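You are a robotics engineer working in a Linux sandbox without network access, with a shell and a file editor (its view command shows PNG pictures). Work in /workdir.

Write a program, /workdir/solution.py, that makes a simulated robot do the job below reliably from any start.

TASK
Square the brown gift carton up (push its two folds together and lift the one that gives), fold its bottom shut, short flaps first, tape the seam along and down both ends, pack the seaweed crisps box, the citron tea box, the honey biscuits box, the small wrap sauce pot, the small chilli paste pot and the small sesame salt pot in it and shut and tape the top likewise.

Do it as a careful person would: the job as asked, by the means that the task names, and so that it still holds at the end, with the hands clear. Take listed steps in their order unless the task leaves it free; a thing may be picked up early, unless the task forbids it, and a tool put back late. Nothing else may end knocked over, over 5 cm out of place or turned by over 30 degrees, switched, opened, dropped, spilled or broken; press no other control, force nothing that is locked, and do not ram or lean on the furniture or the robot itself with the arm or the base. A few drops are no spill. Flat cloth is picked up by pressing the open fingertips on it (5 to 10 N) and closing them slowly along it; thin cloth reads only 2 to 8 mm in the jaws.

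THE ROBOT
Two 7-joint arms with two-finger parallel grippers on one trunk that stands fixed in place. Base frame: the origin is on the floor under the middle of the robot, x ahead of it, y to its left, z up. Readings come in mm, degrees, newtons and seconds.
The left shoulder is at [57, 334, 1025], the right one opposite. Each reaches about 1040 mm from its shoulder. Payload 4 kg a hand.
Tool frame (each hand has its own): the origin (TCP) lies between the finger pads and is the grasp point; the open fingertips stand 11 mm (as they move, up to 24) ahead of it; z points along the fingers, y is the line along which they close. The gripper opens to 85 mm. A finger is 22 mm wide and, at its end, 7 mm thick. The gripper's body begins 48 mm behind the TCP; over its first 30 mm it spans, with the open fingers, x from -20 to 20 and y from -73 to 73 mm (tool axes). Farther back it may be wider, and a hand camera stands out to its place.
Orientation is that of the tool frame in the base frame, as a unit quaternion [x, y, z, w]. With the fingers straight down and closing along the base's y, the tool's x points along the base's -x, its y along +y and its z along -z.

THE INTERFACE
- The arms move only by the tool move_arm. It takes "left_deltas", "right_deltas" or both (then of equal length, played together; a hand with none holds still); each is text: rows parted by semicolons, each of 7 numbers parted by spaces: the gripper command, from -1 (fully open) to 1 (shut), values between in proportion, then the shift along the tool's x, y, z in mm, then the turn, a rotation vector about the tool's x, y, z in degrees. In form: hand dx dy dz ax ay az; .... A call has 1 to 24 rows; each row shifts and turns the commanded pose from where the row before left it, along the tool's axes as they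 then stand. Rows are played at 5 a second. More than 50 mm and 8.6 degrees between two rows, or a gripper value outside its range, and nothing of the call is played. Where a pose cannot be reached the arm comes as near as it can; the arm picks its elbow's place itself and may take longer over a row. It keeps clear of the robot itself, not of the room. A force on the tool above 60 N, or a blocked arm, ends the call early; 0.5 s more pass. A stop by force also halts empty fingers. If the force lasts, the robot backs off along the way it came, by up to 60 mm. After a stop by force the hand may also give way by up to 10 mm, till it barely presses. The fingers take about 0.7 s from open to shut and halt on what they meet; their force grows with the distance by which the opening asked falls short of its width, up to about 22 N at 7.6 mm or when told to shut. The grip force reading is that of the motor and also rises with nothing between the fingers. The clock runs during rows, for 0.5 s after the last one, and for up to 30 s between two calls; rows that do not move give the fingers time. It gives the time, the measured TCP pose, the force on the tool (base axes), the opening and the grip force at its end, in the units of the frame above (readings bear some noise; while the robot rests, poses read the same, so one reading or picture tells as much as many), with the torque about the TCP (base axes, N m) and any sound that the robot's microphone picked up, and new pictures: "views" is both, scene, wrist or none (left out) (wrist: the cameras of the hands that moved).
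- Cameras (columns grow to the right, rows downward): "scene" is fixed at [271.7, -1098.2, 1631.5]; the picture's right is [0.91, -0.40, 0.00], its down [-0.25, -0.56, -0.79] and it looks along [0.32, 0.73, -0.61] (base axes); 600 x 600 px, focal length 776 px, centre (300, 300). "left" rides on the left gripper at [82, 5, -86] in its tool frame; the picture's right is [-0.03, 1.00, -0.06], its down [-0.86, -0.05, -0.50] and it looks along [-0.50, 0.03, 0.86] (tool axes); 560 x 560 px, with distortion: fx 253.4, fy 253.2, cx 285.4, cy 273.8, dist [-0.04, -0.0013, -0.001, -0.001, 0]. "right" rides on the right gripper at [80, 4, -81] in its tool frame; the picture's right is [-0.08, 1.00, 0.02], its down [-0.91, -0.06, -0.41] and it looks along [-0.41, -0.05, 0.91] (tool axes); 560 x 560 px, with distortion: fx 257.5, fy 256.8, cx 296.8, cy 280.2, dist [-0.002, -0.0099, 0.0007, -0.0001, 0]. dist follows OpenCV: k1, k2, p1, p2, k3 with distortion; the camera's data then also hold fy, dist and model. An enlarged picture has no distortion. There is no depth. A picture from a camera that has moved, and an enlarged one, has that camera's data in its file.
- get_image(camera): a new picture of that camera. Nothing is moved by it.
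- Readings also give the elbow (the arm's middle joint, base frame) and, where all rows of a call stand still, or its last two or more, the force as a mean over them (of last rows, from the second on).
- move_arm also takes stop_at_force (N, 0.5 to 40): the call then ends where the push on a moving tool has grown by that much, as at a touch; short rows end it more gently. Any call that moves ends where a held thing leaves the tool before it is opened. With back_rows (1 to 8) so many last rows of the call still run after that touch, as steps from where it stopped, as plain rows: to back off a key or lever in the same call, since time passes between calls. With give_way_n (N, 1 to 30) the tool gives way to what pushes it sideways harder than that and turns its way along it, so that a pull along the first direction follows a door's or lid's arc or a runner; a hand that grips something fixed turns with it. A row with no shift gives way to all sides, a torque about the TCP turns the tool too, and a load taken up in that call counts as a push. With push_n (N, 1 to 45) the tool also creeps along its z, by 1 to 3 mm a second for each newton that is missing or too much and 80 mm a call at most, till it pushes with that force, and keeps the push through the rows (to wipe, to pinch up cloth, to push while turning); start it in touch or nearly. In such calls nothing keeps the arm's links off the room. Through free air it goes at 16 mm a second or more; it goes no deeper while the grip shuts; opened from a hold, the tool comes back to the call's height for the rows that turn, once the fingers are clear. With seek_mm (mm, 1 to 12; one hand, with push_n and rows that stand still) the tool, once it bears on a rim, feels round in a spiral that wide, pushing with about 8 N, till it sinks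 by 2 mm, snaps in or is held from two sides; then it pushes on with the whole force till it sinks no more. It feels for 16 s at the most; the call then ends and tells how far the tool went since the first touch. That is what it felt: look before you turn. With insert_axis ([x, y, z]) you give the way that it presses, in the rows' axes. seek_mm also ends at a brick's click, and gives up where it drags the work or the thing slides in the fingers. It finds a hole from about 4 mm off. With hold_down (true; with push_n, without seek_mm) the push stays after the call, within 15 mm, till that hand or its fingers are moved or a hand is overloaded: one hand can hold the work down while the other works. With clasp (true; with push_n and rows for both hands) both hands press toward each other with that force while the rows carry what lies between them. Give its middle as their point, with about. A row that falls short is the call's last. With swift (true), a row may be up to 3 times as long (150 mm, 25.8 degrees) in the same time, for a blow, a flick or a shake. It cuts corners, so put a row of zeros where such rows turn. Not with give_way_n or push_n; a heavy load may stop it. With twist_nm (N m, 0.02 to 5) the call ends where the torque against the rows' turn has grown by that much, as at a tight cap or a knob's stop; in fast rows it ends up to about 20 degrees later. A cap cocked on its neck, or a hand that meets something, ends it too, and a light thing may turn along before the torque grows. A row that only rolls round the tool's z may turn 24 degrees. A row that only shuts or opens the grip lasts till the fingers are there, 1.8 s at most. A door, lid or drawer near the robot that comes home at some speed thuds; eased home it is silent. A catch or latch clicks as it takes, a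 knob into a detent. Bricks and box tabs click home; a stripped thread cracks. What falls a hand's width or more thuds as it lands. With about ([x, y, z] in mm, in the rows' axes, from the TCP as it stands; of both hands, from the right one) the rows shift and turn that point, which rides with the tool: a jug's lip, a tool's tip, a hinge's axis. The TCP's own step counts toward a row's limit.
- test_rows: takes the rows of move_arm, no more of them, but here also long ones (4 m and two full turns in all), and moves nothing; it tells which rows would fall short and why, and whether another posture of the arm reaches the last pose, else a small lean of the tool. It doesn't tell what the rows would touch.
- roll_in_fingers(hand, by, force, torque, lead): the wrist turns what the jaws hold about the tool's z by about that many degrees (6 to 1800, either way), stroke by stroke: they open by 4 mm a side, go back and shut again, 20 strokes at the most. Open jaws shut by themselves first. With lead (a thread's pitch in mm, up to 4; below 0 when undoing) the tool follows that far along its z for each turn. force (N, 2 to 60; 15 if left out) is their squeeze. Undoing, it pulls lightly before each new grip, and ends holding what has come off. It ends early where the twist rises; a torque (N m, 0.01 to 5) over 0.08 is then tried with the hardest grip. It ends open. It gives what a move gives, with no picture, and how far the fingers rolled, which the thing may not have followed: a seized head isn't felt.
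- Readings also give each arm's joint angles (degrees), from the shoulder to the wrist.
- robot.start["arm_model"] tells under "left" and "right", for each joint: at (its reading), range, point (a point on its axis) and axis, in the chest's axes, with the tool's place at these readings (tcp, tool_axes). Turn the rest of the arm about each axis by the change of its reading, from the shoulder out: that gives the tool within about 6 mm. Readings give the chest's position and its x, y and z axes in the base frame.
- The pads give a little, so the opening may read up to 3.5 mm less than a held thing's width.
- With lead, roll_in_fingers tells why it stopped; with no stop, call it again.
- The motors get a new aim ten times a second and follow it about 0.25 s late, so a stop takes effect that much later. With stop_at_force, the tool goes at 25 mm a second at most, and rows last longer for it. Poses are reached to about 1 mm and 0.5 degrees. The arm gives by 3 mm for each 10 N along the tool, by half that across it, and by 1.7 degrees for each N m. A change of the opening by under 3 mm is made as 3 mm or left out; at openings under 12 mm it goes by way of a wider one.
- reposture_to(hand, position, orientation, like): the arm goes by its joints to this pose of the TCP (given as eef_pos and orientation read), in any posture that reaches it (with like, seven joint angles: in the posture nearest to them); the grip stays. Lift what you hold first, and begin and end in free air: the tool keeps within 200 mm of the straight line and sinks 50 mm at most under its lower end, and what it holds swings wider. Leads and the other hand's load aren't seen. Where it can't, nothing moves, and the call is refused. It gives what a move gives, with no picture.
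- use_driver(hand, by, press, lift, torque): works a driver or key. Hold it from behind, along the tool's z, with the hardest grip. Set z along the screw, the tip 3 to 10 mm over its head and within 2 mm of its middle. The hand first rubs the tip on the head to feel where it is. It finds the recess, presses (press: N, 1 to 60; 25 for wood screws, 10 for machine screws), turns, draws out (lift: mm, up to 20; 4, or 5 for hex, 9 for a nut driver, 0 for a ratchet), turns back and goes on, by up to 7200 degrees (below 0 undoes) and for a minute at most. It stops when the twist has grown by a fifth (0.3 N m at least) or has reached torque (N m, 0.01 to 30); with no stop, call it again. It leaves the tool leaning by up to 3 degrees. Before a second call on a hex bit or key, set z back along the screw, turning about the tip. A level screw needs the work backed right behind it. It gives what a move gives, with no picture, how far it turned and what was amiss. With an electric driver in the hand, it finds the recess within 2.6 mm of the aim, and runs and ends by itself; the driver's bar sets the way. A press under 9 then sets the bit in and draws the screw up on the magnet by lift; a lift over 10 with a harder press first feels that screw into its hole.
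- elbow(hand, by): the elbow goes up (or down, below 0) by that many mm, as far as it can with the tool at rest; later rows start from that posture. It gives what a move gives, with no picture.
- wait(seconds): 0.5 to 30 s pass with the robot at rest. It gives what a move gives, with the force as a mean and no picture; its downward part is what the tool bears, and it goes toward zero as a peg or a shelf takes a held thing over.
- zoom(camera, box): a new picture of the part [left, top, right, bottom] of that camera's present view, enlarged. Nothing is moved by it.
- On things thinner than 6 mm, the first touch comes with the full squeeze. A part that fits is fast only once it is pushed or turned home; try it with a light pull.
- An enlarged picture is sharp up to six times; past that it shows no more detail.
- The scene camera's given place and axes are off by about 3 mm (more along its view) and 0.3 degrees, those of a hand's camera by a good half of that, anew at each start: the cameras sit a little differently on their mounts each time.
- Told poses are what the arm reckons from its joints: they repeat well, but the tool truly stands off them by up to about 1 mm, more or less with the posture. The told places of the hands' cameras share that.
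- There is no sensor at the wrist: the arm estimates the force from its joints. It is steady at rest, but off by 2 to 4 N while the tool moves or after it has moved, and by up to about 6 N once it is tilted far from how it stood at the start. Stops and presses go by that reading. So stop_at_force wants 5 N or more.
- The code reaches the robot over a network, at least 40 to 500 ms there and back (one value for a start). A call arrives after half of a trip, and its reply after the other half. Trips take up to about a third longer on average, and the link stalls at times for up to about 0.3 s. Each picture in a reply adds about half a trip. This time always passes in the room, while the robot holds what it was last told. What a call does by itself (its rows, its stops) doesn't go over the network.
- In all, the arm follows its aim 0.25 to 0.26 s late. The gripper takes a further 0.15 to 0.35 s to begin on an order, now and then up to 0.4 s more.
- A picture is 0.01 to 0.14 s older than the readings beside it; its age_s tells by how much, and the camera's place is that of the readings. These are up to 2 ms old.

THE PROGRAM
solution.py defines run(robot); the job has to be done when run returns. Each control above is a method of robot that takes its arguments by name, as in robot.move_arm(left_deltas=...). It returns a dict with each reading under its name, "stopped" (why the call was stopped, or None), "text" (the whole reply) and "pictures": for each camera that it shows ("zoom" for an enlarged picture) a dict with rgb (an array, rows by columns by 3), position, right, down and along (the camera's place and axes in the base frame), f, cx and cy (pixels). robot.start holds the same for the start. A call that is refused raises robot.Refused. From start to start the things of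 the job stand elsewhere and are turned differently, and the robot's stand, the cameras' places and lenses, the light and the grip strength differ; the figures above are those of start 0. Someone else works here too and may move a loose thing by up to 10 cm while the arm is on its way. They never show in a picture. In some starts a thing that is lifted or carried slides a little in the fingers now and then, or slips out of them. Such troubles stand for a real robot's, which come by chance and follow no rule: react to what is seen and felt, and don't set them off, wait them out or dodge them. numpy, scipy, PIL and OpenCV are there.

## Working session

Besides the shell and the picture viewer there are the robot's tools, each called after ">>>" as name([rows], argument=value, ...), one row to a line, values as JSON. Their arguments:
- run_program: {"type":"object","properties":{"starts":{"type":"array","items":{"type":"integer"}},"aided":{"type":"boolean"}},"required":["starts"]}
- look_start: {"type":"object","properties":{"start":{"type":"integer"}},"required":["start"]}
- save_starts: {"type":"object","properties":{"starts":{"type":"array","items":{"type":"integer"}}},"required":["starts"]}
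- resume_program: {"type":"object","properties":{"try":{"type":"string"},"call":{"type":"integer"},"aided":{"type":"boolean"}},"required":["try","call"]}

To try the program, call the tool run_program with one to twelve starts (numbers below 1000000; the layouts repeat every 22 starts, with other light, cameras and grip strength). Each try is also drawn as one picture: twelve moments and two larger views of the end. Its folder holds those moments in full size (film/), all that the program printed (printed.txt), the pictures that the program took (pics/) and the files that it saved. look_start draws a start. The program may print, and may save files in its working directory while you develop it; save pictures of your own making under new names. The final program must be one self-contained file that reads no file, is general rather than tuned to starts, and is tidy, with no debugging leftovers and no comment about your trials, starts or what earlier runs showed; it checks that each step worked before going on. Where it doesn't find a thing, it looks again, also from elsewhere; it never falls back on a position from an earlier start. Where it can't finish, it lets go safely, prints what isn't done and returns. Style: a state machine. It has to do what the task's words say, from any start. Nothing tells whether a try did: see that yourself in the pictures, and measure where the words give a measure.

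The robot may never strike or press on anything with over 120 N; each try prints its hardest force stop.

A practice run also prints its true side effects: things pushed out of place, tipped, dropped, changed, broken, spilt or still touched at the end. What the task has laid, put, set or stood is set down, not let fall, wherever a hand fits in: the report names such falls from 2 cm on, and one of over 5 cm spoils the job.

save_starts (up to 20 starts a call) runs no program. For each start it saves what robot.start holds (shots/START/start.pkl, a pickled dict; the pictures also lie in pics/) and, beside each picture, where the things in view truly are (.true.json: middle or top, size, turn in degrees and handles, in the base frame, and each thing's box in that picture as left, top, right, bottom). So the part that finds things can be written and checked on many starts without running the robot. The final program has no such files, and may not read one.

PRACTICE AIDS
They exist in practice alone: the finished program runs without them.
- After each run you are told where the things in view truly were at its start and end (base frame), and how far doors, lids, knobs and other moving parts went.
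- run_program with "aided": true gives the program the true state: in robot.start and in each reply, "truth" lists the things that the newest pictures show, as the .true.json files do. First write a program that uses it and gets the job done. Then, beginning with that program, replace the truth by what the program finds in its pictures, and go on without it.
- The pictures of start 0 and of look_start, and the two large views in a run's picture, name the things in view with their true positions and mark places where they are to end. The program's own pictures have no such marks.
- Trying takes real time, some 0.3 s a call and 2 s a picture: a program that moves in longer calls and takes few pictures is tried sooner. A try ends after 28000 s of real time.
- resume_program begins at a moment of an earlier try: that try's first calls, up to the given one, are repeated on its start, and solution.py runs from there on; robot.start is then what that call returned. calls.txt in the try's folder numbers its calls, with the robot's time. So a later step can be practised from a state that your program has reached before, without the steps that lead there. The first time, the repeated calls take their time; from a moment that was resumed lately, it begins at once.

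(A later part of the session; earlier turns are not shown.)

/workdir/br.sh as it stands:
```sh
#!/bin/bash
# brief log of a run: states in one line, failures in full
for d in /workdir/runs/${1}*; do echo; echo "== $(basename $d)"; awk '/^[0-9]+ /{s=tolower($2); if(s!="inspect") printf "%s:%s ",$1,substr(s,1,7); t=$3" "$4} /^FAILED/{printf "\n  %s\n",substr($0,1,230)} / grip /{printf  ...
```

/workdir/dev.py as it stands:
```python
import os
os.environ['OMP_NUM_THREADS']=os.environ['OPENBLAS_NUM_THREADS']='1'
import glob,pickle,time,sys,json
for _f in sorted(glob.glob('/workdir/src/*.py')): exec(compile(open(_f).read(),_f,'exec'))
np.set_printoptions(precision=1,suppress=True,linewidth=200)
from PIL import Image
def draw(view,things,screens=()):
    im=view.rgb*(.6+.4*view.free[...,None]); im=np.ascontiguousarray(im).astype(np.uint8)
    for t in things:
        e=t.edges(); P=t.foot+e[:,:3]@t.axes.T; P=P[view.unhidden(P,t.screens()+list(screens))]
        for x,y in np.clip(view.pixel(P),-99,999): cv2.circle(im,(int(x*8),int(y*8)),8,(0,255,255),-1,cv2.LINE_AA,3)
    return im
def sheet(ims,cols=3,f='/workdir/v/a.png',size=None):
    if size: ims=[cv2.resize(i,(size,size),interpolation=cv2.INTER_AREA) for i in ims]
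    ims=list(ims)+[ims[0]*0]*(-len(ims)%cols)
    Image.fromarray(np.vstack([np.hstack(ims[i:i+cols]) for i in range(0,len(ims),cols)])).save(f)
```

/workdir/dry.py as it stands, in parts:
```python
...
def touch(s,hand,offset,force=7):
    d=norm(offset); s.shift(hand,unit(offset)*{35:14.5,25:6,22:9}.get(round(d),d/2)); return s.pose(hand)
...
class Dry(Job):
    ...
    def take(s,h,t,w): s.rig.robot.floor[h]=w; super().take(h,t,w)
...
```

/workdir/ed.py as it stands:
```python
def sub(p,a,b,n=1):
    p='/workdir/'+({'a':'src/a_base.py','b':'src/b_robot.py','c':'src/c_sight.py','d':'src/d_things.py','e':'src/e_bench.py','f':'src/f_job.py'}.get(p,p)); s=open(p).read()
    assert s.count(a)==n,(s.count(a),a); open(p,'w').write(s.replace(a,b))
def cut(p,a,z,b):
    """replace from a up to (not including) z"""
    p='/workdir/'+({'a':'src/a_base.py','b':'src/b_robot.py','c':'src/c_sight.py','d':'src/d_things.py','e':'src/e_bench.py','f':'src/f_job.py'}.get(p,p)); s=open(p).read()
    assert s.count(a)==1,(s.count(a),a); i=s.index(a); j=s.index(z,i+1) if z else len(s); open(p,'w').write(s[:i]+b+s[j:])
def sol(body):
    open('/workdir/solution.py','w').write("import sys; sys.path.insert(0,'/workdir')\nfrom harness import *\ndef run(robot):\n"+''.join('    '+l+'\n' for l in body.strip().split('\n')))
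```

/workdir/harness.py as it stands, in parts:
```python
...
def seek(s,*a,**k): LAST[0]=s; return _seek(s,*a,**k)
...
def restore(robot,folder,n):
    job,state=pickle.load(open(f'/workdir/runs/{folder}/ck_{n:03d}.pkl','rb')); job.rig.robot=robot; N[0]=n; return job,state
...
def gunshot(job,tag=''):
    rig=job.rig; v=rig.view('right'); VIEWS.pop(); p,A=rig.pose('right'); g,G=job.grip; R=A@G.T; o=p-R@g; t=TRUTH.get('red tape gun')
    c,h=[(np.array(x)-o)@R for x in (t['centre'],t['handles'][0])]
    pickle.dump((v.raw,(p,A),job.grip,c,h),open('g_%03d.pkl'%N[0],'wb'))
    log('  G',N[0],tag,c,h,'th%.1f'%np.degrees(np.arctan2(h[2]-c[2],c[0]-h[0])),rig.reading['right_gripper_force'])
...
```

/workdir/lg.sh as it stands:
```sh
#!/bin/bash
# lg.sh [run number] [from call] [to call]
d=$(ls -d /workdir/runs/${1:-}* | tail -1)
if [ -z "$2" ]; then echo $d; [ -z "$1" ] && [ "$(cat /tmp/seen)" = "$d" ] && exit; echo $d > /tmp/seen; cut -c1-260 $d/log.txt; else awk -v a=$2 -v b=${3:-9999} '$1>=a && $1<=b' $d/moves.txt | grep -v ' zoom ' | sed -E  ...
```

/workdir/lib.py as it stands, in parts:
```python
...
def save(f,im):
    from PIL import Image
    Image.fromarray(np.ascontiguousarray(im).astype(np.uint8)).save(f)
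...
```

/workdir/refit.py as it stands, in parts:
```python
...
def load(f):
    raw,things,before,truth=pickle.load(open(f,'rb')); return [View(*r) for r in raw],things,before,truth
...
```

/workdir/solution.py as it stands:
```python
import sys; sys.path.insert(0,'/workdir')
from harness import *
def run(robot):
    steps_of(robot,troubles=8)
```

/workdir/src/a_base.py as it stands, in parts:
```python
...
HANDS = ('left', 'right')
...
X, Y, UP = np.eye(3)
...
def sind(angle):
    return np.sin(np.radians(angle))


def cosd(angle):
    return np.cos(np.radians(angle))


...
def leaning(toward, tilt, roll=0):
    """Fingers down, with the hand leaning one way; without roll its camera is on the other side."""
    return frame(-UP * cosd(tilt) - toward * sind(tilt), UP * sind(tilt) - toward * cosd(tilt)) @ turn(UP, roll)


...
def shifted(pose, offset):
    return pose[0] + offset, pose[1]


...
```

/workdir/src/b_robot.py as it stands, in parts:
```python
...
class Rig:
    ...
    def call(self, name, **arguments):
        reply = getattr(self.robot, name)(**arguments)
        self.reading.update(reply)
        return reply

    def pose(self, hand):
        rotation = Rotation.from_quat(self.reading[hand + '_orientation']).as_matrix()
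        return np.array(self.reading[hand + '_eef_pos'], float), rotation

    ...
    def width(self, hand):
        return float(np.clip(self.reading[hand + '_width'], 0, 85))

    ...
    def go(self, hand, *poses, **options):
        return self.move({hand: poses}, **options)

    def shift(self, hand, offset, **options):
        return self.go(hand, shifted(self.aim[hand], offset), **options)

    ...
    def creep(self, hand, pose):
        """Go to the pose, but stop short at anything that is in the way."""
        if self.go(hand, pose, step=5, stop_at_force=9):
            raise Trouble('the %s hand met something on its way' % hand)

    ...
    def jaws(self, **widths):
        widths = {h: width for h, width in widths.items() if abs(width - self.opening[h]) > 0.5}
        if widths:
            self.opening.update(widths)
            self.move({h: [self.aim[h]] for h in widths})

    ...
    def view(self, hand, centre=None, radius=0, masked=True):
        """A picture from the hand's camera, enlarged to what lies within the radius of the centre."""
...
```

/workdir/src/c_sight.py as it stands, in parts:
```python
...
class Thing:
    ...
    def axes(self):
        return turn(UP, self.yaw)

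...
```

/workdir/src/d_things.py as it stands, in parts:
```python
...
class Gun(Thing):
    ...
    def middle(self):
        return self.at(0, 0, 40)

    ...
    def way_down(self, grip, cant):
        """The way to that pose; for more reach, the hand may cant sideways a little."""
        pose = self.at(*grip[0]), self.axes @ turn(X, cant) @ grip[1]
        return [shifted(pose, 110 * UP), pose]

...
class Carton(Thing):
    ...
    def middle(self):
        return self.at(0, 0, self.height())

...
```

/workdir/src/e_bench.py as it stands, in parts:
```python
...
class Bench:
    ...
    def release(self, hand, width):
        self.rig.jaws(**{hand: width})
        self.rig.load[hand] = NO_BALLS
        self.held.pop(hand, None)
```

```bash
cd /workdir && ./br.sh 056
```

```text
== 056_start25
0:survey 11:make_ro 31:make_ro 31:open_up 57:square_ 84:roll_ov 104:fold_sh 115:fold_lo 139:take_gu 146:tape 
  FAILED 151 Trouble('the right hand has lost what it held') tape:422 reach:62 approach:285 travel:326 heed:184
151:!tape 
  FAILED 160 Trouble('the tape gun is not to be found') recover:642 g:51 locate:114
160:!tape 
  FAILED 167 Trouble('the tape gun is not to be found') recover:642 g:51 locate:114
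167:!tape 
  FAILED 174 Trouble('the tape gun is not to be found') recover:642 g:51 locate:114
174:!tape 
  FAILED 181 Trouble('the tape gun is not to be found') recover:642 g:51 locate:114
181:!tape 
  FAILED 188 Trouble('the tape gun is not to be found') recover:642 g:51 locate:114
188:!tape 
  FAILED 195 Trouble('the tape gun is not to be found') recover:642 g:51 locate:114
195:!tape 195:!tape t=480 real=603

== 056_start32
0:survey 12:make_ro 32:make_ro 32:open_up 59:square_ 86:roll_ov 106:fold_sh 117:fold_lo 142:take_gu 149:tape (1.6) 191:stow_gu 204:check_t 208:roll_ov 229:roll_ov 252:count_g 254:pack 267:pack 289:pack 305:pack 321:pack 334:pack 353:pack 370:pack 395:fold_sh 407:fold_lo 432:take_gu 438:tape (0.9) 479:stow_gu 492:check_t 496:finish 499:end t=1206 real=1607

== 056_start33
0:survey 12:make_ro 12:open_up 38:square_ 65:roll_ov 
  FAILED 73 Trouble('the carton is not where it was') roll_over:274 g:51 confirm:123
73:!roll_o 81:roll_ov 
  FAILED 89 Trouble('the carton is not where it was') roll_over:274 g:51 confirm:123
89:!roll_o 97:roll_ov 
  FAILED 105 Trouble('the carton is not where it was') roll_over:274 g:51 confirm:123
105:!roll_o 113:roll_ov 134:fold_sh 145:fold_lo 169:take_gu 176:tape (0.1) 216:stow_gu 230:check_t 234:roll_ov 254:roll_ov 276:count_g 278:pack 296:pack 312:pack 
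  FAILED 317 Trouble('the right hand met something on its way') pack:574 pick_up:592 creep:207
317:!pack 324:count_g 329:pack 345:pack 367:pack 386:pack 
  FAILED 405 Trouble('the box is not to be seen in the carton') pack:586
405:!pack 412:count_g 417:pack 443:fold_sh 454:fold_lo 478:take_gu 484:tape (0.2) 524:stow_gu 537:check_t 541:finish 543:end t=1450 real=1787

== 056_start39
0:survey 11:make_ro 11:open_up 39:square_ 69:roll_ov 89:fold_sh 99:fold_lo 123:take_gu 130:tape (6.0) 
  FAILED 156 Trouble('the right hand finds nothing to press on') tape:455 press:431 bear:217
156:!tape 174:press_f 
  FAILED 174 Trouble('the left hand has no room or reach for its work') press_flaps:378 plan:52
174:!press_ 178:press_f 
  FAILED 178 Trouble('the left hand has no room or reach for its work') press_flaps:378 plan:52
178:!press_ 182:press_f 
  FAILED 182 Trouble('the left hand has no room or reach for its work') press_flaps:378 plan:52
182:!press_ 186:press_f 
  FAILED 186 Trouble('the left hand has no room or reach for its work') press_flaps:378 plan:52
186:!press_ 186:!press_ t=434 real=597

== 056_start41
0:survey 12:make_ro 12:open_up 39:square_ 66:roll_ov 86:fold_sh 97:fold_lo 121:take_gu 128:tape (13.7) 
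  FAILED 132 Trouble('the tape gun has turned too far in the fingers') tape:423 sg:108 seen_grip:92
132:!tape 149:press_f 155:take_gu 163:tape [   164 tape:422 heard: thud] 
  FAILED 164 Trouble('the right hand has lost what it held') tape:422 reach:62 approach:285 travel:326 heed:184
164:!tape [   165 recover:638 heard: thud, thud] 
  FAILED 173 Trouble('the tape gun is not to be found') recover:642 g:51 locate:114
173:!tape 
  FAILED 180 Trouble('the tape gun is not to be found') recover:642 g:51 locate:114
180:!tape 
  FAILED 187 Trouble('the tape gun is not to be found') recover:642 g:51 locate:114
187:!tape 
  FAILED 194 Trouble('the tape gun is not to be found') recover:642 g:51 locate:114
194:!tape 194:!tape t=468 real=604

== 056_start43
0:survey 11:make_ro 29:make_ro 29:open_up 57:square_ 81:roll_ov 102:fold_sh 113:fold_lo 137:take_gu 144:tape (0.5) 186:stow_gu 199:check_t 203:roll_ov 223:roll_ov 245:count_g 247:pack 265:pack 281:pack 301:pack 314:pack 336:pack 351:pack 
  FAILED 358 Trouble('the box is not where it was') pack:574 pick_up:591 g:51 confirm:123
358:!pack 366:count_g 372:pack 387:pack 
  FAILED 395 Trouble('the box is not where it was') pack:574 pick_up:591 g:51 confirm:123
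395:!pack 402:count_g 407:pack 422:pack 422:pack t=986 real=1162

== 056_start45
0:survey 11:make_ro 11:draw_gu 25:make_ro 46:make_ro 46:open_up 76:square_ 105:roll_ov 125:fold_sh 135:fold_lo 160:take_gu 167:tape (-0.2) 205:stow_gu 219:check_t 223:roll_ov 242:roll_ov 264:count_g 266:pack 283:pack 299:pack 315:pack 332:pack 349:pack 373:fold_sh 384:fold_lo 411:take_gu 418:tape (1.9) 461:stow_gu 475:check_t 479:press_f 483:take_gu 490:tape (1.8) 533:stow_gu 547:check_t 551:finish 554:end t=1306 real=1826

== 056_start60
0:survey 11:make_ro 31:make_ro 31:open_up 59:square_ 88:roll_ov 110:fold_sh 121:fold_lo 145:take_gu 
  FAILED 149 Trouble('the tape gun is not where it was') take_gun:414 grasp_gun:398 g:51 confirm:123
149:!take_g 153:take_gu 160:tape (-0.2) 201:stow_gu 215:check_t 219:roll_ov 240:roll_ov 261:count_g 263:pack 280:pack 296:pack 
  FAILED 301 Trouble('the right hand met something on its way') pack:574 pick_up:592 creep:207
301:!pack 308:count_g 313:pack 329:pack 348:pack 366:pack 
  FAILED 382 Trouble('the carton is not where it was') pack:577 g:51 confirm:123
382:!pack 396:count_g 401:pack 424:fold_sh 434:fold_lo 459:take_gu 465:tape (-2.8) 507:stow_gu 521:check_t 525:finish 527:end t=1252 real=1676
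```

```bash
cd /workdir && Q=1 W=230 ./lg.sh 056_start25 141 153; echo; Q=1 W=230 ./lg.sh 056_start41 123 142;  Q=1 W=230 ./lg.sh 056_start41 158 165; grep -h -E "grip|tape gun" runs/056_start{25,41,39}/log.txt | cut -c1-150 | grep -v FAILED | head -24
```

```text
141 repo grasp_gun:397 r p[558.3 -511.2 1006.5] lag F[0.4 0.7 0.9] w50.3/0.1 q[-23 15 -3 105 -2 31 32] 
142 repo grasp_gun:397 r p[557.3 -710.2 874.] lag F[0.6 1.2 0.3] w50.3/0.1 q[-65 46 -46 94 62 35 134] 
144 move grasp_gun:399 r p[560. -715. 762.2] lag[-0.5 -0.5 -1.1] F[0.3 0.6 0.4] w50.3/0.0 q[-56 54 -30 97 78 21 115] 
145 move grasp_gun:400 r p[559.1 -715.4 763.8] lag[-1.4 -0.9 0.5] F[0.1 0.3 3.7] w21.8/28.0 q[-57 54 -30 97 78 20 115] 
146 move take_gun:415 r p[558.8 -714.7 871.9] lag[-1.7 -0.2 -1.4] F[-0.3 0.2 -3.7] w21.8/27.9 q[-65 46 -45 93 60 34 135] 
147 repo tape:422 r p[743.7 -717.3 1211.1] lag F[0.6 1.9 -4.6] w21.8/28.2 q[-65 38 -51 78 63 6 88] 
148 repo tape:422 r p[707.8 -563.1 1607.1] lag F[1.5 3.3 -6.1] w21.8/27.5 q[-65 28 -58 61 74 -23 31] 
149 repo tape:422 r p[461. -302.4 1831.4] lag F[1.3 3.9 -7.1] w21.8/27.7 q[-64 18 -63 42 80 -55 -27] 
150 repo tape:422 r p[629.8 -700. 1102.] lag F[2.1 3.5 -5.7] w21.8/28.1 q[-65 46 -10 78 98 -73 -99] 
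151 repo tape:422 r p[586.4 -712. 1015.9] lag F[1. 2.8 -1.3] w0.0/20.3 q[-65 49 -3 82 99 -75 -108] stopped (right hand): the held thing left the tool; the commanded pose is now the measured one
152 move recover:638 l p[590.4 -220.3 1022.5] lag[-0.7 -0.9 -5.7] F[-0.8 -1.6 -1.6] w85.0/0.1 q[34 49 5 49 -44 63 -107] 
153 move put_down:620 r p[586.8 -711.3 1015.1] lag[0.4 0.7 -0.8] F[1.4 3.4 -0.9] w10.1/0.0 q[-65 49 -3 83 99 -76 -108] 

123 repo grasp_gun:397 r p[656.1 -326.1 977.7] lag F[-1.4 1.9 1.2] w49.7/0.0 q[5 26 7 90 -4 39 -16] 
124 repo grasp_gun:397 r p[696.9 -564. 869.8] lag F[-0.2 2.6 -0.2] w49.7/0.1 q[-15 47 18 75 -34 44 -132] 
126 move grasp_gun:399 r p[696.7 -563.9 760.2] lag[0. -0.2 -0.1] F[-0.3 0.4 -0.2] w49.7/0.1 q[-18 56 11 79 -37 31 -126] 
127 move grasp_gun:400 r p[696.5 -563.8 760.6] lag[-0.2 -0.1 0.3] F[-0.1 0.6 -0.4] w22.1/21.0 q[-18 55 11 79 -37 31 -126] 
128 move take_gun:415 r p[695.8 -564.1 870.3] lag[-0.9 -0.4 0.] F[-0.8 1. -5.1] w22.1/21.0 q[-15 46 18 76 -33 44 -132] 
129 repo tape:422 r p[781.2 -566. 1180.5] lag F[-1.4 -0.3 -4.] w22.1/21.2 q[-35 29 -24 72 14 23 -109] 
130 repo tape:422 r p[757.3 -696.4 1109.4] lag F[-0.5 -0.7 -3.7] w22.1/20.8 q[-51 38 -25 87 48 -15 -97] 
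131 repo tape:422 r p[640.8 -600.8 1005.8] lag F[0.6 -0.4 -4.6] w22.1/20.5 q[-63 45 -17 102 84 -58 -90] 
133 move recover:638 l p[646.3 -149.7 1035.8] lag[-0.7 0.5 -9.] F[-0.5 -0.5 1.2] w85.0/0.1 q[20 54 -15 39 -26 69 -111] 
134 repo put_down:622 l p[477.4 502.1 1092.3] lag F[0.4 -0.2 -0.1] w85.0/0.1 q[-67 14 -46 89 -1 66 17] 
135 repo put_down:622 l p[439.9 524.9 1084.7] lag F[1.7 -1. -1.3] w85.0/0.1 q[-74 11 -50 93 2 66 26] 
136 repo stow_gun:482 r p[693.9 -539.1 1032.3] lag F[-1.2 -0.6 -3.6] w22.1/21.4 q[-36 28 -21 87 3 27 -130] 
137 repo stow_gun:482 r p[697. -563.2 869.7] lag F[-0.2 -0.5 -5.5] w22.1/20.9 q[-28 46 -7 74 -6 40 -151] 
138 move stow_gun:483 r p[696.9 -563.4 765.5] lag[0.2 0.3 -0.8] F[-0.6 0.7 -1.9] w22.1/20.7 q[-29 55 -8 78 -7 27 -148] 
139 move stow_gun:484 r p[696.9 -564.2 761.2] lag[0.2 -0.5 19.9] F[0.1 1.2 -0.2] w22.1/20.6 q[-29 56 -8 78 -7 27 -147] stopped in row 5 (right hand): the force on the tool changed by as much as was asked; the commanded pose now li
140 move stow_gun:485 r p[696.8 -564.1 761.1] lag[-0.1 0.1 -0.1] F[0.6 1.4 0.1] w49.9/0.1 q[-28 56 -7 78 -7 27 -148] 
141 move stow_gun:487 r p[696.1 -562.7 870.6] lag[-0.6 1. 0.3] F[-0.3 0.3 -1.1] w49.7/0.1 q[-28 46 -6 75 -7 39 -150] 
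142 move recover:642 r p[696.1 -562.3 870.7] lag[0. 0.4 0.1] F[-0.7 -0.1 -1.1] w85.0/0.0 q[-28 46 -6 76 -7 39 -150] 
158 repo grasp_gun:397 r p[740.1 -573.1 904.8] lag F[-0.2 -0.1 -0.1] w50.4/0.1 q[-26 44 -10 78 12 26 -144] 
159 repo grasp_gun:397 r p[697.6 -564.8 870.9] lag F[-0.3 0.1 -0.9] w50.4/0.1 q[-29 46 -9 74 -4 39 -152] 
161 move grasp_gun:399 r p[697.6 -564.2 761.2] lag[-0.1 -0.3 0.9] F[-0.1 1.6 0.4] w50.4/0.0 q[-29 56 -8 78 -6 26 -148] 
162 move grasp_gun:400 r p[697.6 -564.6 761.3] lag[-0.1 -0.7 1.] F[0.1 0.9 0.6] w22.1/21.3 q[-29 56 -8 78 -6 26 -148] 
163 move take_gun:415 r p[697. -564.5 870.6] lag[-0.7 -0.6 0.3] F[0.5 0.4 -4.1] w22.1/20.7 q[-29 46 -8 74 -5 40 -151] 
164 repo tape:422 r p[749.4 -561.5 1056.8] lag F[-1.9 -1.4 -1.7] w0.0/16.0 q[-33 35 -25 72 22 37 -133] heard: thud stopped (right hand): the held thing left the tool; the commanded pose is now the measured one
165 move recover:638 l p[654.1 -127. 1036.5] lag[-0.4 -0.4 -5.6] F[-0.5 0.3 1.4] w85.0/0.0 q[19 52 -3 48 -49 69 -94] heard: thud, thud 
   143 confirm tape gun [603.1 -725. 732.3] -35.8 s=0.51 err [1.1 -2. -0.7] 0
   160 locate tape gun [457.4 -913.1 732.3] -114.2 s=0.17 
   167 locate tape gun [456.5 -913.4 732.3] -114.6 s=0.18 
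   174 locate tape gun [455.6 -913.8 732.3] -114.8 s=0.18 
   181 locate tape gun [455.2 -914.3 732.3] -115.0 s=0.19 
   188 locate tape gun [451.3 -914.2 732.3] -116.6 s=0.17 
   195 locate tape gun [456.2 -913. 732.3] -114.7 s=0.17 
   125 confirm tape gun [736.1 -546. 729.3] 0.9 s=0.56 err [-1.9 1. -0.7] -0
   132 grip [9.2 2.1 1.5 0. 14.6 1.3] s=0.33 true [4.1 0.6 21.3] 13.7
   145 locate tape gun [737.6 -547.1 729.3] 1.2 s=0.60 err [-1.4 -0.1 -0.7] 0
   160 confirm tape gun [737. -546. 729.3] 1.0 s=0.56 err [-2. 1. -0.7] 0
   173 locate tape gun [965.6 -347.6 729.3] -73.6 s=0.07 
   180 locate tape gun [965.2 -354.2 729.3] -78.4 s=0.08 
   187 locate tape gun [966.1 -353.7 729.3] -78.3 s=0.07 
   194 locate tape gun [968.7 -352. 729.3] -76.8 s=0.07 
   127 confirm tape gun [629.1 -689.7 741.2] -4.1 s=0.56 err [-2.9 -1.7 -1.8] -0
   133 grip [3.4 -1.1 0.5 0. 6.6 0.6] s=0.49 true [3.6 0.7 26.2] 6.0
   169 locate tape gun [644.8 -687.2 741.2] -3.5 s=0.58 err [0.8 0.8 -1.8] 1
```

View /workdir/runs/056_start25/film.png

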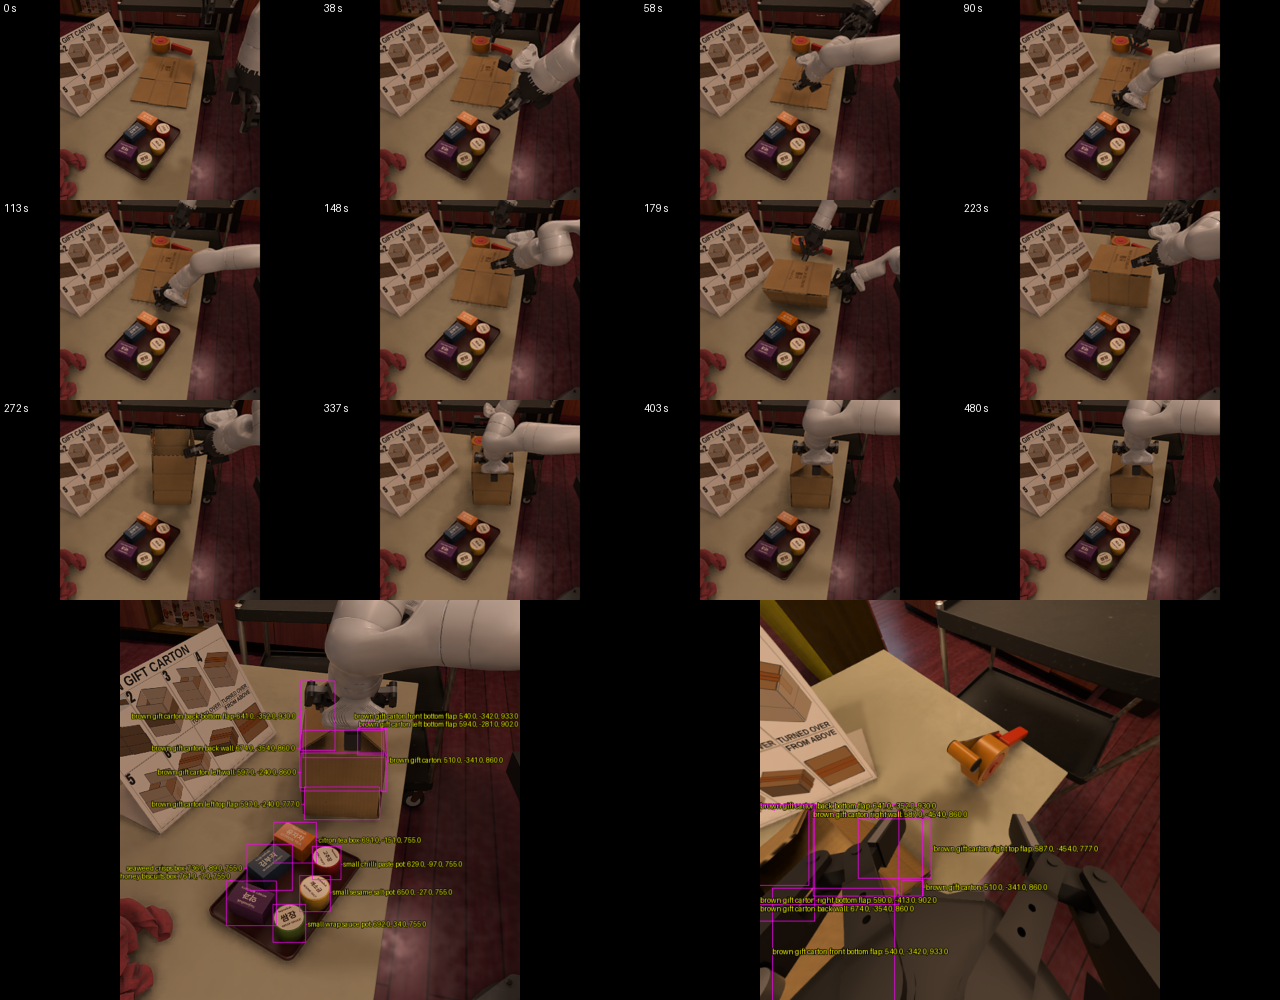

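```bash
cd /workdir && ./py - <<'E'
from harness import *
for f in ('runs/056_start25/v_160_locate.pkl','runs/056_start25/v_195_locate.pkl','runs/056_start41/v_173_locate.pkl'):
    raw,things,before,T=pickle.load(open(f,'rb')); print(f,T.get('red tape gun'),list(T)[:20])
ims=[]
for f in ('runs/056_start25/v_160_locate.pkl','runs/056_start41/v_173_locate.pkl'):
    ims+=[r[0]['rgb'] for r in pickle.load(open(f,'rb'))[0]]
sheet(ims,3,size=420)
E
grep -n -E "^ *(14[6-9]|15[0-3])" runs/056_start25/calls.txt | cut -c1-120;  grep -n -E "^ *(12[7-9]|13[0-2]|16[2-6])" runs/056_start41/calls.txt | cut -c1-120; grep -l "has lost" runs/*/log.txt; grep -h "held thing" runs/05*/moves.txt | cut -c1-120
```

```text
runs/056_start25/v_160_locate.pkl None ['carton', 'seaweed crisps box', 'carton inside', 'citron tea box', 'honey biscuits box', 'small wrap sauce pot', 'small chilli paste pot', 'small sesame salt pot', 'carton left bottom flap', 'carton front bottom flap', 'carton left wall', 'carton right wall', 'carton right bottom flap', 'carton back bottom flap', 'carton back wall', 'carton right top flap']
runs/056_start25/v_195_locate.pkl None ['carton', 'seaweed crisps box', 'carton inside', 'citron tea box', 'honey biscuits box', 'small wrap sauce pot', 'small chilli paste pot', 'small sesame salt pot', 'carton left bottom flap', 'carton front bottom flap', 'carton left wall', 'carton right wall', 'carton right bottom flap', 'carton back bottom flap', 'carton back wall', 'carton right top flap']
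runs/056_start41/v_173_locate.pkl None ['carton', 'seaweed crisps box', 'carton inside', 'citron tea box', 'honey biscuits box', 'small wrap sauce pot', 'small chilli paste pot', 'small sesame salt pot', 'carton right wall', 'carton right bottom flap', 'carton left bottom flap', 'carton front bottom flap', 'carton back bottom flap', 'carton left wall', 'carton right top flap', 'carton back wall']
146:146 358.3 s move_arm
147:147 362.5 s reposture_to
148:148 366.5 s reposture_to
149:149 370.4 s reposture_to
150:150 376.9 s reposture_to
151:151 378.3 s reposture_to
152:152 381.1 s move_arm
153:153 382.4 s move_arm
127:127 301.2 s move_arm
128:128 304.2 s move_arm
129:129 307.9 s reposture_to
130:130 311.7 s reposture_to
131:131 314.7 s reposture_to
132:132 314.8 s zoom
162:162 393.6 s move_arm
163:163 396.5 s move_arm
164:164 399.0 s reposture_to
165:165 401.8 s move_arm
166:166 402.9 s move_arm
runs/052_start29/log.txt
runs/052_start35/log.txt
runs/056_start25/log.txt
runs/056_start41/log.txt
93 move run:10 l p[591.8 263.  788.8] lag[-0.7 -1.2 -1.9] F[-2.3  0.4 -1.5] w53.2/0.1 q[  0  52  -8  75   1  61 146] sto
52 move run:15 l p[693.4 260.7 783.3] lag[ 0.5  0.6 -2.4] F[-0.7  0.1 -0.8] w53.9/4.1 q[ -1  65 -10  48   1  73 126] sto
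53 move run:15 l p[693.  259.9 785.5] lag[ 0.1 -0.2 -0.2] F[-0.8 -0.1 -0.7] w61.9/0.7 q[ -1  64 -10  48   1  74 126] r p
224 move tape:427 l p[ 659.9 -254.   942. ] lag[  0.3 -11.7 -34.8] F[2.7 0.4 3.5] w85.0/0.0 q[ 38  66  30  45  90 -67  9
326 move set_down:575 r p[ 649.5 -350.6  778.6] lag[0.9 0.2 3.5] F[-0.4 -0.8  2.5] w52.4/3.6 q[ 21  57  28  74  -7  54 -
350 move pick_up:568 r p[734.4  23.7 838.1] lag[  0.4   0.7 -16. ] F[-0.3  0.6 -2.1] w52.0/0.0 q[  22   64    2   40  -1
372 move pick_up:566 r p[735.3  23.9 773.9] lag[ 0.4  0.6 -0.2] F[1.  0.  0.5] w56.8/1.8 q[ 32  72  10  32  -4  66 151] 
374 move pick_up:568 r p[735.1  22.5 788.3] lag[  0.2  -0.8 -65.8] F[ 0.1  0.9 -1.1] w53.6/4.9 q[ 32  71  10  32  -4  67
173 move tape:427 l p[644.3  -1.6 939.9] lag[  2.2 -11.2 -36.3] F[-1.3  0.2 -1.7] w85.0/0.2 q[ 14  45   7  81 -67  58 -6
264 move pick_up:566 l p[687.6 262.2 769.7] lag[ 0.2 -0.1 -0.8] F[-0.6  1.1 -0.7] w53.5/4.0 q[ -1  66 -12  48   4  74 13
265 move pick_up:566 l p[687.5 262.3 770.9] lag[ 0.1 -0.   0.4] F[-1.   1.4 -0.7] w53.2/6.5 q[ -1  66 -12  48   4  74 13
266 move pick_up:566 l p[687.4 262.3 770.5] lag[-0. -0.  0.] F[-0.2  2.  -1.3] w60.5/1.5 q[ -1  66 -12  47   4  74 138] 
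268 move pick_up:568 l p[687.5 262.3 794.1] lag[  0.1  -0.  -56.4] F[-1.6  0.7 -0.3] w53.5/5.9 q[ -1  65 -12  46   4  77
308 move pick_up:568 r p[592.6 265.  804.7] lag[  0.3   0.5 -45.8] F[ 0.2 -2.6 -1.2] w53.5/0.0 q[ 56  63   9  55   5  35
166 move recover:616 l p[ 666.7 -207.4  972.1] lag[ -1.5 -32.4 -72.2] F[ 2.5 -2.3  0. ] w85.0/0.2 q[ 34  64  33  44  90 
203 move recover:616 l p[ 667.8 -196.   970.8] lag[ -1.2 -33.5 -73.6] F[ 0.3 -2.4 -0.3] w85.0/0.2 q[ 34  64  36  45  88 
165 move tape:432 l p[652.5 -49.8 937.7] lag[  2.3 -11.4 -36.5] F[ 0.5 -0.5  0.6] w85.0/0.0 q[  8  49 -20  70 -31  46 -9
171 move tape:432 l p[ 589.8 -270.2  938.1] lag[  0.1 -12.8 -40.6] F[ 0.7 -1.5  2. ] w85.0/0.0 q[  28   60  -27   47  -1
151 repo tape:422 r p[ 586.4 -712.  1015.9] lag F[ 1.   2.8 -1.3] w0.0/20.3 q[ -65   49   -3   82   99  -75 -108] stoppe
167 move tape:453 l p[ 638.8 -115.5  934.5] lag[  0.8 -11.4 -36.7] F[-1.3 -2.7 -0.7] w84.7/0.0 q[  14   54  -20   58  -2
164 repo tape:422 r p[ 749.4 -561.5 1056.8] lag F[-1.9 -1.4 -1.7] w0.0/16.0 q[ -33   35  -25   72   22   37 -133] heard:
177 move tape:453 l p[ 641.6 -202.4  947.3] lag[  0.4 -12.2 -38.9] F[-1.2  2.3 -1. ] w85.0/0.0 q[  24   60  -18   44  -2
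483 move tape:453 l p[ 634.1 -216.9  864. ] lag[  0.1 -13.7 -38.8] F[0.8 1.  0.3] w85.0/0.1 q[ 30  64   0  49 -46  54 -9
```

View /workdir/v/a.png

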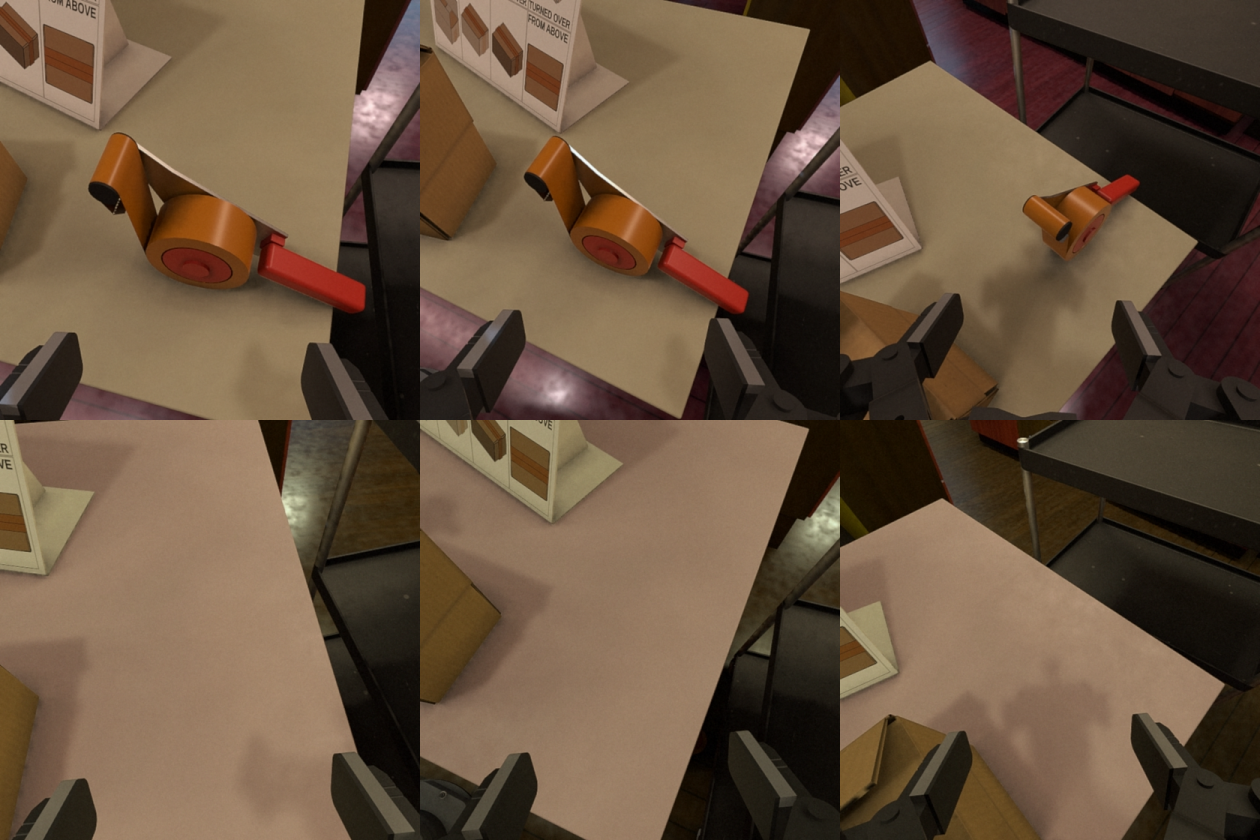

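```bash
cd /workdir && python3 - <<'E'
from ed import *
sol("""
job,st=restore(robot,'056_start25',146); rig=job.rig; rig.reading.update(robot.start); rig.aim={h:rig.pose(h) for h in HANDS}; N[0]=150
def shot(tag):
    try: gunshot(job,tag)
    except Exception as e: log(tag,repr(e),rig.width('right'))
shot('150')
Image.fromarray(rig.call('get_image',camera='right')['pictures']['right']['rgb']).save('a.png')
for i in range(3):
    rig.call('wait',seconds=1); shot('wait')
""")
E
```

```text
(no output)
```

>>> resume_program(try="056_start25", call=150, aided=true)

```text
start 25: the program ran to its end; ended at 380 s after 8 calls; force stops 0; side effects: gift carton back bottom is still touched; gift carton front bottom is still touched; gift gun is still touched; picture: runs/057_start25/film.png
truly, at the start (base frame, mm): brown gift carton middle [630.0, -364.0, 735.0], turned -102.0 degrees; seaweed crisps box middle [736.0, -89.0, 755.0], turned -132.0 degrees; brown gift carton inside top [591.0, -356.0, 817.0], turned -102.0 degrees; citron tea box middle [691.0, -151.0, 755.0], turned 145.0 degrees; honey biscuits box middle [761.0, -7.0, 755.0], turned -25.0 degrees; small wrap sauce pot middle [692.0, 34.0, 755.0], turned -154.0 degrees; small chilli paste pot middle [629.0, -97.0, 755.0], turned 115.0 degrees; small sesame salt pot middle [650.0, -27.0, 755.0], turned 130.0 degrees; brown gift carton back bottom flap middle [513.0, -503.0, 744.0], turned to 0.0 degrees (shut 90.0, open 0.0); brown gift carton front bottom flap middle [546.0, -346.0, 735.0], turned to 0.0 degrees (shut 90.0, open 0.0); brown gift carton left bottom flap middle [555.0, -323.0, 742.0], turned to 0.0 degrees (shut 90.0, open 0.0); brown gift carton back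 wall middle [598.0, -521.0, 744.0], turned to 178.0 degrees (shut 90.0, open 0.0); brown gift carton left wall middle [635.0, -340.0, 742.0], turned to 2.0 degrees (shut 90.0, open 0.0); brown gift carton back top flap middle [682.0, -538.0, 744.0], turned to 0.0 degrees (shut 90.0, open 0.0); brown gift carton left top flap middle [716.0, -356.0, 742.0], turned to 0.0 degrees (shut 90.0, open 0.0); brown gift carton front top flap middle [715.0, -382.0, 735.0], turned to 0.0 degrees (shut 90.0, open 0.0)
truly, at the end (base frame, mm): brown gift carton middle [508.0, -366.0, 860.0], turned -90.0 degrees; seaweed crisps box middle [736.0, -89.0, 755.0], turned -132.0 degrees; citron tea box middle [691.0, -151.0, 755.0], turned 145.0 degrees; honey biscuits box middle [761.0, -7.0, 755.0], turned -25.0 degrees; small wrap sauce pot middle [692.0, 34.0, 755.0], turned -154.0 degrees; small chilli paste pot middle [629.0, -97.0, 755.0], turned 115.0 degrees; small sesame salt pot middle [650.0, -27.0, 755.0], turned 130.0 degrees; brown gift carton left bottom flap middle [588.0, -303.0, 902.0], turned to 89.5 degrees (shut 90.0, open 0.0); red tape gun middle [637.0, -686.0, 1059.0], turned 84.0 degrees; brown gift carton front bottom flap middle [548.0, -366.0, 911.0], turned to 82.1 degrees (shut 90.0, open 0.0); brown gift carton back bottom flap middle [631.0, -372.0, 911.0], turned to 81.5 degrees (shut 90.0, open 0.0); brown gift carton left wall middle [590.0, -262.0, 860.0], turned to 87.7 degrees (shut 90.0, open 0.0); brown gift carton back wall middle [672.0, -372.0, 860.0], turned to 92.3 degrees (shut 90.0, open 0.0); brown gift carton left top flap middle [590.0, -262.0, 777.0], turned to 0.0 degrees (shut 90.0, open 0.0); brown gift carton right wall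 middle [590.0, -476.0, 860.0], turned to 87.7 degrees (shut 90.0, open 0.0); brown gift carton front top flap middle [508.0, -366.0, 773.0], turned to 0.5 degrees (shut 90.0, open 0.0)
truly, parts that move: brown gift carton back bottom flap turns from 90 (shut) to 0 (open) degrees: 0 at the start, 0 to 90.1 on the way, 81.5 at the end; brown gift carton front bottom flap turns from 90 (shut) to 0 (open) degrees: 0 at the start, -0.3 to 83.4 on the way, 82.1 at the end; brown gift carton left bottom flap turns from 90 (shut) to 0 (open) degrees: 0 at the start, 0 to 91.9 on the way, 89.5 at the end; brown gift carton back wall turns from 90 (shut) to 0 (open) degrees: 178 at the start, 45 to 178 on the way, 92.3 at the end; brown gift carton left wall turns from 90 (shut) to 0 (open) degrees: 2 at the start, 2 to 135 on the way, 87.7 at the end; brown gift carton back top flap turns from 90 (shut) to 0 (open) degrees: 0 at the start, 0 to 2.9 on the way, 2 at the end; brown gift carton left top flap turns from 90 (shut) to 0 (open) degrees: 0 at the start, 0 to 0 on the way, 0 at the end; brown gift carton front top flap turns from 90 (shut) to 0 (open) degrees: 0 at the start, -0.1 to 0.7 on the way, 0.5 at the end
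```

```bash
cd /workdir && ./lg.sh; python3 - <<'E'
from ed import *
sol("""
job,st=restore(robot,'056_start41',163); rig=job.rig
def shot(tag):
    try: gunshot(job,tag)
    except Exception as e: log(tag,repr(e),rig.width('right'))
shot('163')
Image.fromarray(rig.call('get_image',camera='right')['pictures']['right']['rgb']).save('a.png')
for i in range(8):
    rig.call('wait',seconds=0.5 if i<5 else 3); shot('wait')
""")
E
```

```text
/workdir/runs/057_start25
  G 151 150 [1.4 2.1 32.] [-92.4 -15.8 26.8] th-3.2 27.9
  G 154 wait [1.5 2.4 32.3] [-92.2 -15.5 27.1] th-3.2 28.2
  G 156 wait [1.5 2.4 32.3] [-92.2 -15.5 27.1] th-3.2 27.8
  G 158 wait [1.6 2.4 32.2] [-92.2 -15.5 27.] th-3.2 27.7
```

>>> resume_program(try="056_start41", call=163, aided=true)

```text
start 41: the program ran to its end; ended at 413 s after 18 calls; force stops 0; side effects: gift carton back bottom is still touched; gift carton front bottom is still touched; gift gun is still touched; picture: runs/058_start41/film.png
truly, at the start (base frame, mm): brown gift carton middle [670.0, -205.0, 732.0], turned -111.0 degrees; seaweed crisps box middle [623.0, 172.0, 752.0], turned 11.0 degrees; brown gift carton inside top [633.0, -190.0, 814.0], turned -111.0 degrees; citron tea box middle [643.0, 3.0, 752.0], turned -6.0 degrees; honey biscuits box middle [629.0, 98.0, 752.0], turned 166.0 degrees; small wrap sauce pot middle [702.0, 169.0, 752.0], turned -91.0 degrees; small chilli paste pot middle [706.0, 86.0, 752.0], turned -53.0 degrees; small sesame salt pot middle [735.0, 21.0, 752.0], turned 173.0 degrees; brown gift carton back bottom flap middle [532.0, -323.0, 742.0], turned to 0.0 degrees (shut 90.0, open 0.0); brown gift carton right bottom flap middle [527.0, -348.0,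 735.0], turned to -0.0 degrees (shut 90.0, open 0.0); brown gift carton front bottom flap middle [590.0, -174.0, 732.0], turned to 0.0 degrees (shut 90.0, open 0.0); brown gift carton left bottom flap middle [602.0, -152.0, 739.0], turned to 0.0 degrees (shut 90.0, open 0.0); brown gift carton back wall middle [613.0, -354.0, 742.0], turned to 178.0 degrees (shut 90.0, open 0.0); goods tray middle [664.0, 96.0, 736.0], turned 7.0 degrees; brown gift carton left wall middle [679.0, -181.0, 739.0], turned to 2.0 degrees (shut 90.0, open 0.0); brown gift carton back top flap middle [693.0, -385.0, 742.0], turned to 0.0 degrees (shut 90.0, open 0.0)
truly, at the end (base frame, mm): brown gift carton middle [565.0, -240.0, 857.0], turned -92.0 degrees; seaweed crisps box middle [623.0, 172.0, 752.0], turned 11.0 degrees; citron tea box middle [643.0, 3.0, 752.0], turned -6.0 degrees; honey biscuits box middle [629.0, 98.0, 752.0], turned 166.0 degrees; small wrap sauce pot middle [702.0, 169.0, 752.0], turned -91.0 degrees; small chilli paste pot middle [706.0, 86.0, 752.0], turned -53.0 degrees; small sesame salt pot middle [735.0, 21.0, 752.0], turned 173.0 degrees; brown gift carton left bottom flap middle [648.0, -179.0, 899.0], turned to 89.7 degrees (shut 90.0, open 0.0); brown gift carton front bottom flap middle [606.0, -241.0, 903.0], turned to 90.0 degrees (shut 90.0, open 0.0); brown gift carton left wall middle [651.0, -139.0, 857.0], turned to 87.6 degrees (shut 90.0, open 0.0); red tape gun middle [742.0, -547.0, 856.0], turned 1.0 degrees; brown gift carton back bottom flap middle [688.0, -250.0, 903.0], turned to 90.0 degrees (shut 90.0, open 0.0); brown gift carton back wall middle [729.0, -252.0, 857.0], turned to 92.4 degrees (shut 90.0, open 0.0); brown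 gift carton right bottom flap middle [646.0, -312.0, 899.0], turned to 89.7 degrees (shut 90.0, open 0.0); brown gift carton left top flap middle [651.0, -139.0, 775.0], turned to -0.0 degrees (shut 90.0, open 0.0); brown gift carton front top flap middle [566.0, -240.0, 771.0], turned to 1.1 degrees (shut 90.0, open 0.0)
truly, parts that move: brown gift carton back bottom flap turns from 90 (shut) to 0 (open) degrees: 0 at the start, 0 to 90 on the way, 90 at the end; brown gift carton right bottom flap turns from 90 (shut) to 0 (open) degrees: -0 at the start, -0 to 91.4 on the way, 89.7 at the end; brown gift carton front bottom flap turns from 90 (shut) to 0 (open) degrees: 0 at the start, -0.3 to 90 on the way, 90 at the end; brown gift carton left bottom flap turns from 90 (shut) to 0 (open) degrees: 0 at the start, 0 to 91.6 on the way, 89.7 at the end; brown gift carton back wall turns from 90 (shut) to 0 (open) degrees: 178 at the start, 45 to 178 on the way, 92.4 at the end; brown gift carton left wall turns from 90 (shut) to 0 (open) degrees: 2 at the start, 2 to 135 on the way, 87.6 at the end; brown gift carton back top flap turns from 90 (shut) to 0 (open) degrees: 0 at the start, 0 to 2.6 on the way, 1 at the end; brown gift carton front top flap turns from 90 (shut) to 0 (open) degrees: 0 at the start, -0.1 to 1.3 on the way, 1.1 at the end
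```

```bash
cd /workdir && ./lg.sh
```

```text
/workdir/runs/058_start41
  G 164 163 [5.5 -0.1 17.6] [-82.1 -17. 49.2] th19.8 20.7
  G 167 wait [5.8 0.1 16.] [-81.7 -17.2 48.6] th20.4 20.5
  G 169 wait [5.8 0.2 15.9] [-81.7 -17.1 48.5] th20.4 20.6
  G 171 wait [5.8 0.1 16.] [-81.7 -17.2 48.6] th20.4 20.7
  G 173 wait [5.8 0.1 16.] [-81.7 -17.2 48.6] th20.4 21.1
  G 175 wait [5.8 0.1 16.] [-81.7 -17.2 48.6] th20.4 20.9
  G 177 wait [5.8 0.1 16.] [-81.7 -17.2 48.6] th20.4 20.5
  G 179 wait [5.8 0.1 16.] [-81.7 -17.2 48.6] th20.4 20.6
  G 181 wait [5.8 0.1 15.9] [-81.7 -17.2 48.5] th20.4 20.8
```

```bash
cd /workdir && for d in runs/05[246]*; do echo -n "$(basename $d | cut -c10-):$(grep -m1 'take_gun' $d/moves.txt | grep -o 'w2[0-9.]*/[0-9.]*' | cut -d/ -f2) "; done; python3 - <<'E'
from ed import *
sol("""
job,st=restore(robot,'056_start41',163); rig=job.rig
home=deepcopy(job.gun)
def put():
    above,down=home.way_down(job.grip,0); rig.go('right',shifted(down,6*UP),step=8); rig.touch('right',-25*UP); job.release('right',50); rig.go('right',shifted(down,-5*home.axes[:,0]),shifted(above,-5*home.axes[:,0]),step=15)
put()
for tilt,z,over in((22,31,3),(22,31,3),(12,31,3),(27,32,3),(17,31,3),(22,34,3),(22,31,-2)):
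    job.gun=deepcopy(job.gun); job.gun.seek([rig.view('right',job.gun.middle(),170)],40,12); home=job.gun; say('at',home)
    job.grip=np.array([-15.8-24.2*sind(tilt)-11*cosd(tilt),-16.5,z]),leaning(-X,tilt,180); fw=home.axes[:,0]
    above,down=home.way_down(job.grip,0)
    rig.go('right',shifted(above,-6*fw)); rig.creep('right',shifted(down,-6*fw)); rig.jaws(right=29); rig.go('right',shifted(down,over*fw),step=3)
    job.take('right',home,22); gunshot(job,'t%d z%d o%d down'%(tilt,z,over))
    rig.shift('right',110*UP,step=10); gunshot(job,'up')
    rig.go('right',shifted(above,100*UP),above,step=40); gunshot(job,'shaken')
    Image.fromarray(rig.call('get_image',camera='right')['pictures']['right']['rgb']).save('a%d.png'%N[0])
    put()
""")
E
```

```text
24:33.0 25: 29:42.2 35:43.0 25:28.1 33:31.2 37:42.8 39:22.0 42:38.7 43:27.1 45:39.5 60: 25:27.9 32:24.4 33:31.1 39:21.9 41:21.0 43:27.3 45:39.5 60:37.9 
```

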